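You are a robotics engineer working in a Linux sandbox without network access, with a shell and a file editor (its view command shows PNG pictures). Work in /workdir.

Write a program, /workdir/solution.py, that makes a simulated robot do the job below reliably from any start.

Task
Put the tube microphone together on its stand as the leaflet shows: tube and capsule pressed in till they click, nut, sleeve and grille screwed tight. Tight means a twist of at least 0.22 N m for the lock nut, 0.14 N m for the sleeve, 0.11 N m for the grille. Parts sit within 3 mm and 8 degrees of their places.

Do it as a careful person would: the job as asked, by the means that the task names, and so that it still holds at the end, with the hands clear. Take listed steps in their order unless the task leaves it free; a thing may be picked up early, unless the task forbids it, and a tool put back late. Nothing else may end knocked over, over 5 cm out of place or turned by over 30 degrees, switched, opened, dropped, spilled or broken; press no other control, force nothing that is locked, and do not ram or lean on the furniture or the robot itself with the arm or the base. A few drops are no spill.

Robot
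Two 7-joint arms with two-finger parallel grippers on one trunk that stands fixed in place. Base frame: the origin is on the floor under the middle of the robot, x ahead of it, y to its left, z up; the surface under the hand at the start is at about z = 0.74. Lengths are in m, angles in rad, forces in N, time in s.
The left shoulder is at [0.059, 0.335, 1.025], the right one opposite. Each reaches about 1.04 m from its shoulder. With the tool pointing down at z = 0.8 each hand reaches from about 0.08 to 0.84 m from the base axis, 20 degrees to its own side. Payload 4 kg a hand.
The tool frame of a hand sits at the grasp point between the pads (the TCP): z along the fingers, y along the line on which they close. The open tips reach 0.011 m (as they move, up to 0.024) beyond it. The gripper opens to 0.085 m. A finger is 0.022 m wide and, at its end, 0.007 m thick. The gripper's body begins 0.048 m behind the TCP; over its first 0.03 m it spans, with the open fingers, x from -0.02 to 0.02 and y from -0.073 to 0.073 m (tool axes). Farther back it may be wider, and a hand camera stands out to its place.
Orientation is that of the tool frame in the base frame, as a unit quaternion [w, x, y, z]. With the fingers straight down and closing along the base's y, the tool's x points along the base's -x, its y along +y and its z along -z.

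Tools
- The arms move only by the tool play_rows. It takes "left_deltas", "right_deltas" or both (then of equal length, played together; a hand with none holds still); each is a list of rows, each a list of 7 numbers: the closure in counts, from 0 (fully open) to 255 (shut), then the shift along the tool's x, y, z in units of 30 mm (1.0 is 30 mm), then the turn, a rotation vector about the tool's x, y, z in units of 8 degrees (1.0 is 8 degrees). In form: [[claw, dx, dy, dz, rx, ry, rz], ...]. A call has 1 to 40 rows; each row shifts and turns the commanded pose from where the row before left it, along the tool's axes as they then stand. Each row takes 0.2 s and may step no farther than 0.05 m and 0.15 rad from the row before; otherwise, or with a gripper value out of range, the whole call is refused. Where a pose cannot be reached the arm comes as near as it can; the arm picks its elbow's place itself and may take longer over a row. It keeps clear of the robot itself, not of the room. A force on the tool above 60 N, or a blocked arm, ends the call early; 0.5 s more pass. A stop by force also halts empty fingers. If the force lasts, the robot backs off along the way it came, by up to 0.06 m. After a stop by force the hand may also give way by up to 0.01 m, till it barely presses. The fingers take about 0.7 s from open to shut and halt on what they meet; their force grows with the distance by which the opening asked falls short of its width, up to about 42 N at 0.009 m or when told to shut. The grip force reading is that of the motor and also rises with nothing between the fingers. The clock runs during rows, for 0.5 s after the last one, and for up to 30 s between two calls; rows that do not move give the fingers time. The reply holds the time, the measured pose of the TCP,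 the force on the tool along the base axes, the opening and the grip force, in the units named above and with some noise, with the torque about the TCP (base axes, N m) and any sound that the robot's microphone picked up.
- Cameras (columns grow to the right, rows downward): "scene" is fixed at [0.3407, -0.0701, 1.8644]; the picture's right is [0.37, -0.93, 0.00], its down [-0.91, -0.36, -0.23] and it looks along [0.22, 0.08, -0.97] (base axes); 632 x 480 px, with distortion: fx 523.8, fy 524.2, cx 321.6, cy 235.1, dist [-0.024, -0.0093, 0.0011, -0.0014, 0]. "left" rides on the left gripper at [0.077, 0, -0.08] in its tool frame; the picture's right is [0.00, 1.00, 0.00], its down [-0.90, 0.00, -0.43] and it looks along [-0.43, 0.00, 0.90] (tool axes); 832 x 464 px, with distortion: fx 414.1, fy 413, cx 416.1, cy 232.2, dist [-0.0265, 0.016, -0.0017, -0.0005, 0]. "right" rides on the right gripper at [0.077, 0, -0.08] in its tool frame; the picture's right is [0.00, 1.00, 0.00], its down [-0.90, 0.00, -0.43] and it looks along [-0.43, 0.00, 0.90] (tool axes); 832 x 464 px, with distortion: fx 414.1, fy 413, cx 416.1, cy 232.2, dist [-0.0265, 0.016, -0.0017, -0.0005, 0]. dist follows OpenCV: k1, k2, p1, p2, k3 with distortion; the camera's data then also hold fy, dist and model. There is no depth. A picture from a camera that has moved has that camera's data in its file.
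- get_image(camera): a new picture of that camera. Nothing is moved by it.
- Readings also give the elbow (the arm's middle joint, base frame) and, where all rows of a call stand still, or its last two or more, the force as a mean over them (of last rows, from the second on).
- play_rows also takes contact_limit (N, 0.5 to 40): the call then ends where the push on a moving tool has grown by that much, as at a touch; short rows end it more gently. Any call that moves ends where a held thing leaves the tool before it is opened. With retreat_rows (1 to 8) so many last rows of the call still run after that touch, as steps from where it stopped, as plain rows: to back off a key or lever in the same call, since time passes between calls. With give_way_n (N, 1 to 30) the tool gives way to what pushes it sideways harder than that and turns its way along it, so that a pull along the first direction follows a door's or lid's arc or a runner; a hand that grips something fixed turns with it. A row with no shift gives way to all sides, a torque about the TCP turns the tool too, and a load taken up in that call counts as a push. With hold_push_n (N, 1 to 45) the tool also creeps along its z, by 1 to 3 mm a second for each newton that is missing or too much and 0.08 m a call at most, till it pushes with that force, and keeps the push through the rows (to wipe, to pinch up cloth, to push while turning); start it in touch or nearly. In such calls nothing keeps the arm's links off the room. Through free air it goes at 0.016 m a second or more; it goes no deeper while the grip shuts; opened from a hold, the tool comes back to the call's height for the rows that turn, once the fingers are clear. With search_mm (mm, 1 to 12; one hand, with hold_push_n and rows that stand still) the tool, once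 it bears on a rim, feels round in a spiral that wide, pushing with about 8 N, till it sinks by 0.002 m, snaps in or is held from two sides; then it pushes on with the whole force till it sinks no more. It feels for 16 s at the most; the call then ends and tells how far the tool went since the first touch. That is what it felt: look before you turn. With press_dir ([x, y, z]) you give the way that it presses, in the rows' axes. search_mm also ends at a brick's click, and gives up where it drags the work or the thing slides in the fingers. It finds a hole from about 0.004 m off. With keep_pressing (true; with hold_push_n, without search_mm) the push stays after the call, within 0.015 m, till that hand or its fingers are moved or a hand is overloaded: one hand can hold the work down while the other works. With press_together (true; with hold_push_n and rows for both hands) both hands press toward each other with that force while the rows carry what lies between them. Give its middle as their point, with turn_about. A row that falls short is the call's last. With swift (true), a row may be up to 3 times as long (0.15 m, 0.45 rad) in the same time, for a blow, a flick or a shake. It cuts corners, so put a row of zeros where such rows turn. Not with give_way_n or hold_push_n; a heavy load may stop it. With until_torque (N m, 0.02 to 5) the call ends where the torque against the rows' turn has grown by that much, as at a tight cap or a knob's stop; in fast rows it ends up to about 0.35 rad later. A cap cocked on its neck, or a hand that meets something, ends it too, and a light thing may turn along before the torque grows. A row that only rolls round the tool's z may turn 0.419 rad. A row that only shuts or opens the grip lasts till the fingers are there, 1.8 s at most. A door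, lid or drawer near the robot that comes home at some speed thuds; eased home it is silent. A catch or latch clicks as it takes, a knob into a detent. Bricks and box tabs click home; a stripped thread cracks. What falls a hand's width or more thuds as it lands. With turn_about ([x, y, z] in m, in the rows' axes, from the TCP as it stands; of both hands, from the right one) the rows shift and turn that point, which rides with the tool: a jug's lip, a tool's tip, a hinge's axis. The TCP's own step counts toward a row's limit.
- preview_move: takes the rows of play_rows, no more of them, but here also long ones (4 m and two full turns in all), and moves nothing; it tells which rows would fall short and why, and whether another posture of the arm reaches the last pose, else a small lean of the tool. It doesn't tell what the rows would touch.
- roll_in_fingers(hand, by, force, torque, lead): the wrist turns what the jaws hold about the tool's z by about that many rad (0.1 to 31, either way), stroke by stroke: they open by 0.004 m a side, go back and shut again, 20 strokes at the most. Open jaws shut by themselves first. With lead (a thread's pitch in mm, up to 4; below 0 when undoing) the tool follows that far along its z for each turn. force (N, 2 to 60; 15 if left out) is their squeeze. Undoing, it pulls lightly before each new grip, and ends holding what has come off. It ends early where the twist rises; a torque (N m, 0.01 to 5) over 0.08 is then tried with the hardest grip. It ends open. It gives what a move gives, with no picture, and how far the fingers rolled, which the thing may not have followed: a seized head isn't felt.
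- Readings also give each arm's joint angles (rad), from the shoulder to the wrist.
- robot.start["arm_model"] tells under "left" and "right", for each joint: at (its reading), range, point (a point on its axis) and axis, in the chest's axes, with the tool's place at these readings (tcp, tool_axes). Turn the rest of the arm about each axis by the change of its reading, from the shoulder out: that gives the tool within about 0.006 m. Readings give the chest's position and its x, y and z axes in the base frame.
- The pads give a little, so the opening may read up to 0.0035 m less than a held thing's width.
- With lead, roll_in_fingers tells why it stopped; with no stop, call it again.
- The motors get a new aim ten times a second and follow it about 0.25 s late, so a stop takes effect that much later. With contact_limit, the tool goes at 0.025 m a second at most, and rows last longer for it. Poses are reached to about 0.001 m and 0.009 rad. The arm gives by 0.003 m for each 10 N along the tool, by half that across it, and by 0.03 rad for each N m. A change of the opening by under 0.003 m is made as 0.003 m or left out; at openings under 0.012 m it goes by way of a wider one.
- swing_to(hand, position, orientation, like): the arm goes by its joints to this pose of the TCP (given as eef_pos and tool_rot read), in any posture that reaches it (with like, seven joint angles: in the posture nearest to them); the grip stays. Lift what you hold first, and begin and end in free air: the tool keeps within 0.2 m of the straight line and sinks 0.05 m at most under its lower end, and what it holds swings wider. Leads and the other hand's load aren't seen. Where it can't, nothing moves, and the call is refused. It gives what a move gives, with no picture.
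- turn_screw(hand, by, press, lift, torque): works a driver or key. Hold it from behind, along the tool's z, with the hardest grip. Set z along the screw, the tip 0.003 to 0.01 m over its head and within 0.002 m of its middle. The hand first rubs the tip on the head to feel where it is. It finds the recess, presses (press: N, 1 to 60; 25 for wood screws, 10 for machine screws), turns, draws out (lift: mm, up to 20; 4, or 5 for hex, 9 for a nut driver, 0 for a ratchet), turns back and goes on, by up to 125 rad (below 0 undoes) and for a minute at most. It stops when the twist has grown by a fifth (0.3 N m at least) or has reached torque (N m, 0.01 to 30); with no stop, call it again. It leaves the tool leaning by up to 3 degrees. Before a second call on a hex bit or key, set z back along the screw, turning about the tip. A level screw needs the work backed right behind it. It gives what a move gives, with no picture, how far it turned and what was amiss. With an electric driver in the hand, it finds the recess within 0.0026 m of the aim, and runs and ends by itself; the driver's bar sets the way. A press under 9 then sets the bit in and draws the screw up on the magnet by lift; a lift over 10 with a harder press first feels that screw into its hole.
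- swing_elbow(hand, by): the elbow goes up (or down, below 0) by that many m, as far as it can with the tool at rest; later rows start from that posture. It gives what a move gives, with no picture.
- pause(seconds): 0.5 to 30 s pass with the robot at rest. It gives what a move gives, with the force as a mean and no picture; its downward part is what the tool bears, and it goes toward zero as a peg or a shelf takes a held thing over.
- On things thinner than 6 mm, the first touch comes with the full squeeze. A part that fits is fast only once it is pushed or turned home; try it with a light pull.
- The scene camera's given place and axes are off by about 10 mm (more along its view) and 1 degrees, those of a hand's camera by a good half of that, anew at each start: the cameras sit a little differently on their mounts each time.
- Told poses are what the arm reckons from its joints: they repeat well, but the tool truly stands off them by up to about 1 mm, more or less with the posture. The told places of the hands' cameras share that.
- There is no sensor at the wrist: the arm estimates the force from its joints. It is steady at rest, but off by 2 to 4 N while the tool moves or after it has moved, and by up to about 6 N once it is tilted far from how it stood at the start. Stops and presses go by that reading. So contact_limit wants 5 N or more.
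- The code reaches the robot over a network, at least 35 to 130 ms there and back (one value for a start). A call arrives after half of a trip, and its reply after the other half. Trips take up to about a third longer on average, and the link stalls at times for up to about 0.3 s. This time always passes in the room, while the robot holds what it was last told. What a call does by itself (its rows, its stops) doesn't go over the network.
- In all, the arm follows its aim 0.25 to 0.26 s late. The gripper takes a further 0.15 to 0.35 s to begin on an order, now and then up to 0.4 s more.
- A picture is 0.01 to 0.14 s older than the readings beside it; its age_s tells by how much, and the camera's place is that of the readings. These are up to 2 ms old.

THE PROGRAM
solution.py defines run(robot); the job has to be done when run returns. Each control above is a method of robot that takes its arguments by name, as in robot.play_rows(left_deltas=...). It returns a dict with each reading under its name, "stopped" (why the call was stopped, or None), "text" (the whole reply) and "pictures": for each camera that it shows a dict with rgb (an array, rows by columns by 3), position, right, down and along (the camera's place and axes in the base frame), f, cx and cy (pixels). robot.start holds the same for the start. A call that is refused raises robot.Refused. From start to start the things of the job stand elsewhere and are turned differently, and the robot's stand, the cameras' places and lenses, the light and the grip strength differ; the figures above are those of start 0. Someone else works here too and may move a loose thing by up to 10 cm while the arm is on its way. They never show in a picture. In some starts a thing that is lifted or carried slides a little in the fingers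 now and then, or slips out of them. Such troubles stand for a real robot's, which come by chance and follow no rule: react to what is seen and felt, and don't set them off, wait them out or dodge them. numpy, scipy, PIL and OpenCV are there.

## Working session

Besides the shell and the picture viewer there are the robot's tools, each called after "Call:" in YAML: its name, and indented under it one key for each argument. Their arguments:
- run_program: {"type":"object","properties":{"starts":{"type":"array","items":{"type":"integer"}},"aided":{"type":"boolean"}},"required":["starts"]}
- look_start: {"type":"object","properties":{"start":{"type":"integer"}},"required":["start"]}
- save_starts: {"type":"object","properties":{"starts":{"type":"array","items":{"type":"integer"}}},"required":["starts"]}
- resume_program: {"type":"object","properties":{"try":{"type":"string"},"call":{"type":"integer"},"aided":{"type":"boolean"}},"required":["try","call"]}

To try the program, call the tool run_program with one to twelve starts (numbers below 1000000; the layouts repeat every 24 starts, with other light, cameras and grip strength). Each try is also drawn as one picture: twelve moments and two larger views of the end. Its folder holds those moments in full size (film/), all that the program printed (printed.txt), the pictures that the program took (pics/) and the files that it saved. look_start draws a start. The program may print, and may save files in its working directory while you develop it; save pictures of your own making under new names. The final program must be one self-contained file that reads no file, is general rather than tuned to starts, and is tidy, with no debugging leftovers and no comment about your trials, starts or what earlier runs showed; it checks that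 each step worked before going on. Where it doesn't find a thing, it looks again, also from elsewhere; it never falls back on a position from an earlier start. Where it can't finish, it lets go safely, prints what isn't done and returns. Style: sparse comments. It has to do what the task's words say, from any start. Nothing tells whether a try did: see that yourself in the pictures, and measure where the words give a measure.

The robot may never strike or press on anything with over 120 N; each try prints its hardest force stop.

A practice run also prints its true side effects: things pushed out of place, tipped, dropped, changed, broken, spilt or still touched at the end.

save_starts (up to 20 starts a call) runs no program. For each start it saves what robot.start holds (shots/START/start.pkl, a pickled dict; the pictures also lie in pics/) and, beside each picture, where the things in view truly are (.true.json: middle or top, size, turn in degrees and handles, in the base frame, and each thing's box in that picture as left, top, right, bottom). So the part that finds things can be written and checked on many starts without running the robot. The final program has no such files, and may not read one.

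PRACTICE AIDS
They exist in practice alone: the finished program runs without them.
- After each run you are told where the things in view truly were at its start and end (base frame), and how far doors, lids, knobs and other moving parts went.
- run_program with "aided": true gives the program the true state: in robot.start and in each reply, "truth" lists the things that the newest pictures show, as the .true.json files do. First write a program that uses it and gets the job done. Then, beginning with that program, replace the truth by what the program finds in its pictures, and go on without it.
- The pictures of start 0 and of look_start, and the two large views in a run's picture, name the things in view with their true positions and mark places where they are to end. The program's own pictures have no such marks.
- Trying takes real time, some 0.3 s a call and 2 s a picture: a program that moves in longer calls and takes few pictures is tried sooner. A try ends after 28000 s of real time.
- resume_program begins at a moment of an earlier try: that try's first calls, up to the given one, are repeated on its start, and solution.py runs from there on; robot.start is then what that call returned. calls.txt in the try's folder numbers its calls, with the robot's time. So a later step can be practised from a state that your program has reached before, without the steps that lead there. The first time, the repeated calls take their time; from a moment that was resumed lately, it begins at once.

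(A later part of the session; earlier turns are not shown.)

View /workdir/pics/a.png

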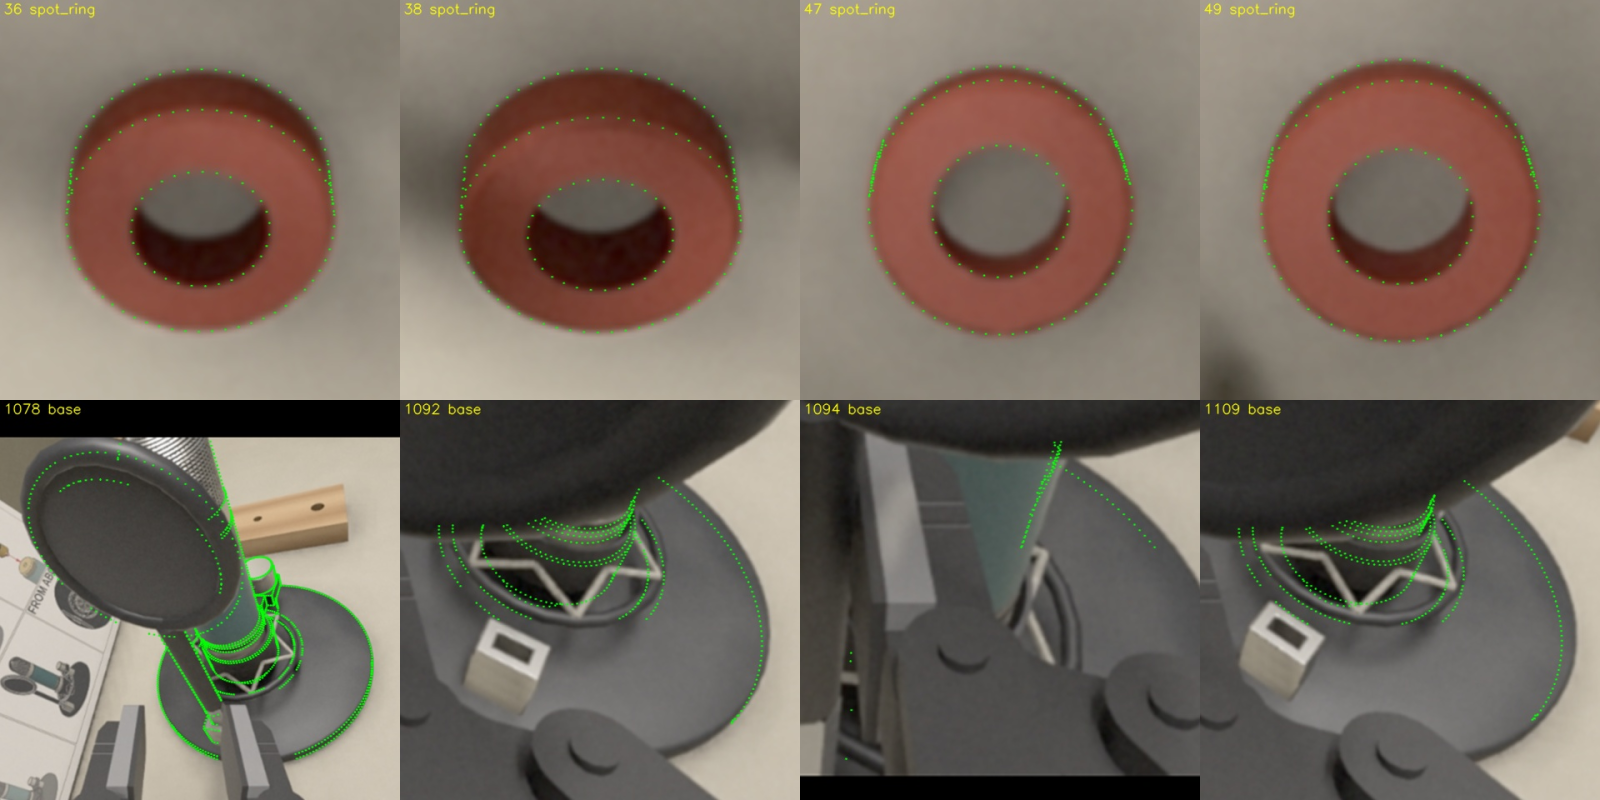

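```bash
cd /workdir && wc -l src/*.py dev/wrap.py && cat src/60_job.py
```

```text
   130 src/10_geom.py
   162 src/20_shapes.py
   234 src/30_vision.py
   137 src/35_find.py
   373 src/40_arm.py
   331 src/50_plan.py
   237 src/55_scout.py
   403 src/60_job.py
   123 dev/wrap.py
  2130 total


# ---------------------------------------------------------------- the job

class Thread:
    """Where a screwed part is gripped (mm), its turns, the push that keeps what is below from spinning, and its twist."""

    def __init__(self, low, bite, turns, push, twist):
        self.low, self.bite, self.turns, self.push, self.twist = low * MM, bite * MM, turns, push, twist


THREADS = {"nut": Thread(4, 8, 6, 4, 0.22), "sleeve": Thread(60, 10, 3, 19, 0.14), "grille": Thread(20, 10, 3, 17, 0.11)}
PLUGS = ("tube", "capsule")
WIDE = ("body", "sleeve", "grille")
SQUEEZE, HOME = 12 * MM, 2.5 * MM
STEPS = {"ring": "rubber ring on the spigot", "mount": "shock mount on the post", "nut": "lock nut screwed tight",
         "body": "body in the cup", "tube": "tube pressed in", "sleeve": "sleeve screwed tight",
         "capsule": "capsule pressed in", "grille": "grille screwed tight", "filter": "pop filter in its socket"}


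def orbit(local, angle):
    """The step that turns the tool about the z axis of the frame in which its pose is given."""
    change = inv(local) @ spin(Z, angle) @ local
    return np.r_[change[:3, 3], turn_of(change[:3, :3])]


class Job(Scout):
    def __init__(self, robot):
        super().__init__(robot)
        self.done, self.last_place = [], np.array([0.6, 0, TABLE])
        self.dislike = collections.Counter()

    def assemble(self):
        self.explore()
        for name in PARTS:
            self.dislike.clear()
            for _ in range(9):
                try:
                    if self.work_on(name):
                        break
                except Trouble as trouble:
                    print(f"{name}: {trouble}; trying again")
                    self.recover()
            else:
                raise Trouble(f"the {name} could not be fitted")
            self.done.append(name)

    def work_on(self, name):
        """Takes the next step with a part; tells whether that finished it."""
        bench, holding = self.bench, [hand for hand in self.hands if hand.cargo]
        for lost in ("base", name):
            if lost in bench.missing:
                self.find(lost, bench.poses[lost][:3, 3] if lost in bench.poses else self.last_place)
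        if name in bench.fitted:
            self.inspect(self.nearest_hand(bench.seat(name)[:3, 3]), name, PARTS[name].proud)
        elif holding:
            self.place(holding[0])
        else:
            plan = self.approach(name)
            self.pick(name, plan)
            if not plan.place:
                self.put_down(plan.hand)
                return False
            self.place(plan.hand)
        if name in THREADS:
            self.screw(name)
        if name in PLUGS and not self.clicked():
            self.push_home(name)
        return True

    def recover(self):
        """Gets the hands free, with whatever they still hold put down."""
        for hand in self.hands:
            if hand.cargo and hand.holds(hand.grasp.width):
                hand.slide(raised(hand.pose, 0.03 + PARTS[hand.cargo].sinks * self.over_seat(hand)), contact_limit=15)
                with contextlib.suppress(Trouble):
                    self.put_down(hand)
                    continue
            if hand.cargo and not hand.holds(hand.grasp.width):
                self.lose(hand)
            if not hand.cargo and hand.side not in self.parked:
                hand.grip(max(hand.asked, hand.width + 0.012 * hand.holds(hand.width)))
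                hand.slide(backed(hand.pose, 0.05), contact_limit=15)

    def over_seat(self, hand):
        place = apply(inv(self.bench.seat(hand.cargo)) @ hand.pose, hand.held[:3, 3])
        return norm(place[:2]) < 0.012 and place[2] < PARTS[hand.cargo].sinks + 0.015

    def lose(self, hand):
        """The part has left the fingers: it may be on its seat, or anywhere."""
        if self.over_seat(hand):
            self.bench.fitted[hand.cargo] = inv(self.bench.poses["base"]) @ self.bench.seat(hand.cargo)
        else:
            self.bench.missing.add(hand.cargo)
        self.last_place = hand.pose[:3, 3]
        hand.let_go(hand.grasp.width + 0.008)

    # ------------------------------------------------------------ picking up

    def choose(self, name, earlier):
        dislike = self.dislike.copy()
        if earlier:
            dislike[earlier.hand.side, earlier.grasp.key] -= 0.5
        plan = plan_transfer(self.hands, self.bench, name, dislike)
        if plan.cost > 3.5:
            shift = plan_shift(self.hands, self.bench, name, dislike)
            plan = shift if shift.cost + 1.5 < plan.cost else plan
        if not np.isfinite(plan.cost):
            self.bench.missing.add(name)
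            raise Trouble("no way to grip it")
        return plan

    def confirm(self, name, view, reach, anywhere=False):
        if not self.spot(name, view, reach, anywhere):
            self.bench.missing.add(name)
            raise Trouble("it is not where it was")

    def middle_of(self, name):
        return apply(self.bench.poses[name], PARTS[name].middle)

    def orient_tube(self):
        """Looks at the tube from straight above, where its two ends can be told apart."""
        middle = self.middle_of("tube")
        for view in self.views_of(self.nearest_hand(middle), middle, 0.2, (0,), ("tube",)):
            self.confirm("tube", view, 8 * MM, anywhere=True)
            self.bench.poses["tube"] = tube_way_round(self.bench.poses["tube"], view)
        return middle

    def approach(self, name):
        """Plans how to take a part, and plans again from a close look until the plan stands."""
        plan, oriented_at = None, np.zeros(3)
        for looks in range(5):
            if name == "tube" and norm(self.middle_of(name) - oriented_at) > 0.015:
                plan, oriented_at = None, self.orient_tube()
                continue
            earlier, plan = plan, self.choose(name, plan)
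            hand, stand_off = plan.hand, backed(plan.pick.tool, STAND_OFF)
            hand.grip(plan.pick.opening)
            off, askew = apart(hand.pose, stand_off)
            if not earlier or off > 0.02 or askew > 0.2:
                self.go(hand, stand_off, plan.pick.posture)
            if earlier and (off < 0.05 and askew < 0.7 or looks > 2):
                return plan
            view = hand.picture()
            self.confirm(name, view, 8 * MM, anywhere=True)
            for other, pose in list(self.bench.poses.items()):
                if other not in (name, "base") and SHAPES[other].hull.at(pose).distance(self.middle_of(name)) < 0.07:
                    self.spot(other, view, 3 * MM)
        raise Trouble("it does not stay in one place")

    def pick(self, name, plan):
        hand, poses, width = plan.hand, self.bench.poses, plan.grasp.width
        grasp = Grasp(inv(level(poses[name])) @ plan.pick.tool, width, 0, plan.grasp.key)
        hand.move(backed(plan.pick.tool, STAND_OFF / 2))
        self.confirm(name, hand.picture(), 3 * MM)
        tool = level(poses[name]) @ grasp.tool
        self.dislike[hand.side, grasp.key] += 1.5
        if hand.slide(tool, step=0.01, contact_limit=8):
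            raise Trouble("the hand touched something on its way")
        hand.move(tool, within=0.8 * MM)
        hand.grip(width - (4 * MM if name == "ring" or grasp.key[0] == "ends" else SQUEEZE))
        if not hand.holds(width):
            hand.grip(plan.pick.opening)
            raise Trouble("the fingers did not shut on it")
        self.dislike[hand.side, grasp.key] -= 1.5
        hand.take(name, grasp, level(poses.pop(name)))
        if hand.slide(raised(hand.pose, 0.05), step=0.008, contact_limit=30):
            raise Trouble(f"it could not be lifted: {hand.reading['stopped']}")
        if not stands(hand.pose @ hand.held):
            self.glance(hand)

    def put_down(self, hand):
        name = hand.cargo
        move = rate_lays(hand, self.bench, name, hand.grasp, hand.pose[:3, 3])
        if not np.isfinite(move.cost):
            raise Trouble("no place to put it down")
        self.go(hand, raised(move.tool, 0.05), move.posture)
        self.glance(hand)
        rest = move.tool @ inv(hand.grasp.tool)
        drop = apply(hand.pose @ hand.held, PARTS[name].middle)[2] - apply(rest, PARTS[name].middle)[2]
        self.lower(hand, raised(hand.pose, 0.003 - drop))
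        self.bench.poses[name] = rest
        hand.let_go(move.opening)
        hand.move(backed(hand.pose, 0.05), within=5 * MM)

    # ------------------------------------------------------------ setting a part on its seat

    def place(self, hand):
        name, part = hand.cargo, PARTS[hand.cargo]
        for attempt in range(6 if name == "filter" else 3):
            move = cheapest(rate_places(hand, self.bench, name, hand.grasp, [self.bench.seat(name)],
                                        KEYED.get(name, ROUND), part.sinks + RISE))
            if not np.isfinite(move.cost):
                raise Trouble("the hand cannot bring it to its seat")
            tool = self.line_up(hand, move, attempt > 0)
            if tool is None:
                hand.move(raised(hand.pose, 0.04), within=5 * MM)
                self.find("base", self.bench.poses["base"][:3, 3])
            elif self.feel_in(hand, tool, attempt):
                break
            else:
                hand.move(raised(tool, part.sinks + RISE), within=5 * MM)
        else:
            self.dislike[hand.side, hand.grasp.key] += 1
            raise Trouble("it does not go onto its seat")
        if name in PLUGS and not self.clicked() or name == "filter":
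            self.press(hand, 25 if name in PLUGS else 18)
        if not hand.holds(hand.grasp.width):
            raise Trouble("it has left the fingers")
        self.bench.fitted[name] = inv(self.bench.poses["base"]) @ self.bench.seat(name)
        hand.let_go(move.opening)
        hand.move(backed(hand.pose, 0.05), within=5 * MM)
        self.inspect(hand, name, part.proud if name in (*THREADS, *PLUGS) else HOME, hand.picture())

    def line_up(self, hand, move, doubt):
        """Brings the held part just over its seat; gives the tool's pose with it seated, or None if the base is gone."""
        name, part, views = hand.cargo, PARTS[hand.cargo], []
        hover, obstacles = raised(move.tool, part.sinks + RISE), self.obstacles(hand)
        asides = np.array([hover @ frame((0, side * y, -back)) for y, back in ((0.09, 0.08), (0.06, 0.04)) for side in (1, -1)])
        cost, postures = hand.rate(np.stack([asides, (asides + hover) / 2, np.broadcast_to(hover, asides.shape)], 1), obstacles)
        cost += np.where(hand.gap(np.nan_to_num(postures), obstacles) > 0.02, (0, 0, 1, 1), np.inf)
        if np.isfinite(cost.min()):
            self.go(hand, asides[cost.argmin()], postures[cost.argmin()])
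            views.append(self.glance(hand))
            if not self.sight_base(views, name):
                return None
        hover = raised(self.seating(hand, move.tool), part.sinks + RISE)
        self.go(hand, hover, move.posture)
        for height in (part.sinks + 0.012, part.sinks + 0.003):
            views.append(self.glance(hand, doubt))
            if not self.sight_base(views, name):
                return None
            tool = self.seating(hand, move.tool)
            hand.move(raised(tool, height), step=0.012, within=0.8 * MM)
        return tool

    def seating(self, hand, near):
        """The tool pose, near a given one, at which the held part is on its seat."""
        seat = self.bench.seat(hand.cargo)
        angle = heading((inv(seat) @ near @ hand.held)[:3, 0])
        angle = min(KEYED.get(hand.cargo, [angle]), key=lambda option: abs(wrapped(option - angle)))
        return seat @ spin(Z, angle) @ inv(hand.held)

    def lower(self, hand, tool, limit=6):
        """Down until the held part bears on something; gives how far above the pose the tool then is."""
        hand.slide(raised(tool, -0.006), step=0.0015, contact_limit=limit)
        return hand.pose[2, 3] - tool[2, 3]

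    def feel_in(self, hand, tool, attempt):
        """Lowers the held part and feels for its seat; tells whether it went in."""
        name, part = hand.cargo, PARTS[hand.cargo]
        hand.sounds = hand.other.sounds = ""

        def proud():
            return hand.pose[2, 3] - tool[2, 3] > part.proud and hand.holds(hand.grasp.width)

        self.lower(hand, tool)
        if proud():
            self.glance(hand)
            tool = raised(tool, self.seating(hand, tool)[2, 3] - tool[2, 3])
        if proud():
            self.lower(hand, tool, 9)
        if proud() and name not in WIDE:
            hand.play([np.zeros(6)] * 3, hold_push_n=9, press_dir=(-hand.pose[2, :3]).tolist(), search_mm=4)
        for way in ROUND[2 * (attempt % 2)::4] if name in WIDE and attempt else ():
            if proud():
                aside = shifted(tool, np.array([np.cos(way), np.sin(way), 0]) * (2.5 if attempt < 3 else 4.5) * MM)
                height = hand.pose[2, 3] - tool[2, 3] + 0.004
                hand.move(raised(hand.pose, 0.004))
                hand.move(raised(aside, height), within=0.8 * MM)
                self.lower(hand, aside)
        return not proud()

    def inspect(self, hand, name, proud, view=None):
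        """Makes sure by sight that a part is on its seat, no higher than so much; looks again if a first view says no."""
        bench = self.bench
        if view and self.accept(name, self.sight_seated(name, [view], False), proud):
            return
        views = self.views_of(hand, apply(bench.seat(name), PARTS[name].middle), 0.2, (45, 45), (name,))
        if not views or not self.sight_base(views[:1], name):
            bench.missing.add("base")
            raise Trouble("the base is not where it was")
        sightings = [self.sight_seated(name, views, askew) for askew in (False, True)]
        if any(self.accept(name, sighting, proud) for sighting in sightings):
            return
        del bench.fitted[name]
        self.last_place, sighting = bench.seat(name)[:3, 3], best_of(sightings)
        if sighting.credible:
            bench.poses[name] = sighting.pose
        else:
            bench.missing.add(name)
        raise Trouble("it is not on its seat")

    def accept(self, name, sighting, proud):
        """If a sighting shows a part on its seat, notes how it sits there."""
        seat = self.bench.seat(name)
        off = inv(seat) @ sighting.pose
        if not sighting.credible or norm(off[:2, 3]) > 3 * MM or off[2, 3] > proud or off[2, 2] < np.cos(5 * DEG):
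            return False
        play = frame(off[:3, 3] * ((1, 1, 0) if name in ("mount", "body") else (0, 0, name in THREADS)))
        self.bench.fitted[name] = inv(self.bench.poses["base"]) @ seat @ play @ spin(Z, heading(off[:3, 0]) * (name == "mount"))
        return True

    # ------------------------------------------------------------ pressing and screwing

    def clicked(self):
        return any(sound in self.hands[0].sounds for sound in ("snap", "click"))

    def press(self, hand, force, step=0.001):
        hand.slide(raised(hand.pose, -force / 1200), step=step, contact_limit=force)

    def push_home(self, name):
        plan = plan_push(self.hands, self.bench, name)
        if not np.isfinite(plan.cost):
            raise Trouble("no hand can push on it")
        hand = plan.hand
        local = inv(self.bench.seat(name)) @ plan.pick.tool
        self.go(hand, raised(plan.pick.tool, 0.05), plan.pick.posture)
        self.sight_base([hand.picture()], name)
        hand.grip(0)
        tool = self.bench.seat(name) @ local
        hand.move(raised(tool, 0.008), within=0.8 * MM)
        self.lower(hand, tool)
        for force, step in ((30, 0.001), (40, 0.001), (40, 0.0025)):
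            if not self.clicked():
                self.press(hand, force, step)
        hand.move(raised(tool, 0.05), within=5 * MM)
        hand.grip(0.05)
        self.inspect(hand, name, HOME, hand.picture())
        if not self.clicked():
            print(f"the {name} is pressed fully home, but no click was heard")

    def screw(self, name):
        """Runs a part down its thread, and goes on until it has twice borne more than its twist."""
        thread = THREADS[name]
        plan = plan_strokes(self.hands, self.bench, name, thread.low, thread.bite)
        if not np.isfinite(plan.cost):
            raise Trouble("no hand can turn it")
        hand = plan.hand
        self.go(hand, backed(plan.pick.tool, 0.05), plan.pick.posture)
        hand.grip(plan.pick.opening)
        if not self.sight_base([hand.picture()], None):
            self.bench.missing.add("base")
            raise Trouble("the base is not where it was")
        start = self.bench.seat(name) @ plan.grasp.tool
        if hand.slide(start, step=0.01, contact_limit=8):
            raise Trouble("the hand touched something on its way")
        left, tight = thread.turns * 2 * np.pi + 0.8, 0
        while tight < 2:
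            if left < -2 * np.pi * thread.turns:
                raise Trouble("it does not get tight")
            most = 0.4 if tight else left if left > 0 else 1.5 - left
            turned, twist = self.stroke(plan, start, most, thread.push + 3 * (left < -3))
            left, tight = left - max(turned, 0.3), tight + 1 if twist > thread.twist + 0.035 else 0
        hand.move(backed(start, 0.05), within=5 * MM)
        self.inspect(hand, name, HOME, hand.picture())

    def stroke(self, plan, start, most, push):
        """Grips, turns while pushing down, lets go and turns back. Gives the angle and the twist borne at its end.

        The torque reading is only steady at rest, so the twist is taken as its drop when the fingers open.
        """
        hand, local, width = plan.hand, plan.grasp.tool, plan.grasp.width
        fastest, angle, still = 0.14 if plan.grasp.key else 0.4, min(most, plan.place), [np.zeros(6)]

        def arc(by, speed):
            rows = int(abs(by) / speed) + 1
            return [orbit(local, by / rows)] * rows

        hand.move(start, within=0.8 * MM)
        forth = still * 6 + arc(0.15 - angle, fastest) + arc(-0.15, 0.06) + still * 3
        hand.play(forth, [width - SQUEEZE] * len(forth), hold_push_n=push, press_dir=(-start[2, :3]).tolist(), until_torque=0.6)
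        borne, gripping = hand.read("wrist_torque")[2], hand.holds(width)
        hand.grip(plan.pick.opening)
        hand.lose_aim()
        twist = borne - hand.read("wrist_torque")[2]
        turned = (0.5 - heading((local @ inv(start) @ hand.pose @ inv(local))[:3, 0])) % (2 * np.pi) - 0.5
        hand.play(hand.steps_to(start @ nudge(orbit(local, -turned)), 0.01) + arc(turned, fastest))
        if not gripping:
            raise Trouble("the fingers did not shut on it")
        return turned, twist

    def finish(self):
        """Leaves the hands empty and clear."""
        self.recover()
        for hand in self.hands:
            if hand.cargo:
                hand.slide(raised(hand.pose, TABLE - hand.pose[2, 3]), step=0.01, contact_limit=6)
                hand.let_go(hand.grasp.width + 0.012)
                hand.slide(backed(hand.pose, 0.05), contact_limit=10)
            with contextlib.suppress(Trouble):
                self.park(hand)


def run(robot):
    job = Job(robot)
    try:
        job.assemble()
    except Trouble as trouble:
        print(f"Stopped: {trouble}")
    job.finish()
    left = [step for name, step in STEPS.items() if name not in job.done]
    print("Not done: " + "; ".join(left) if left else "The microphone is assembled.")
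```

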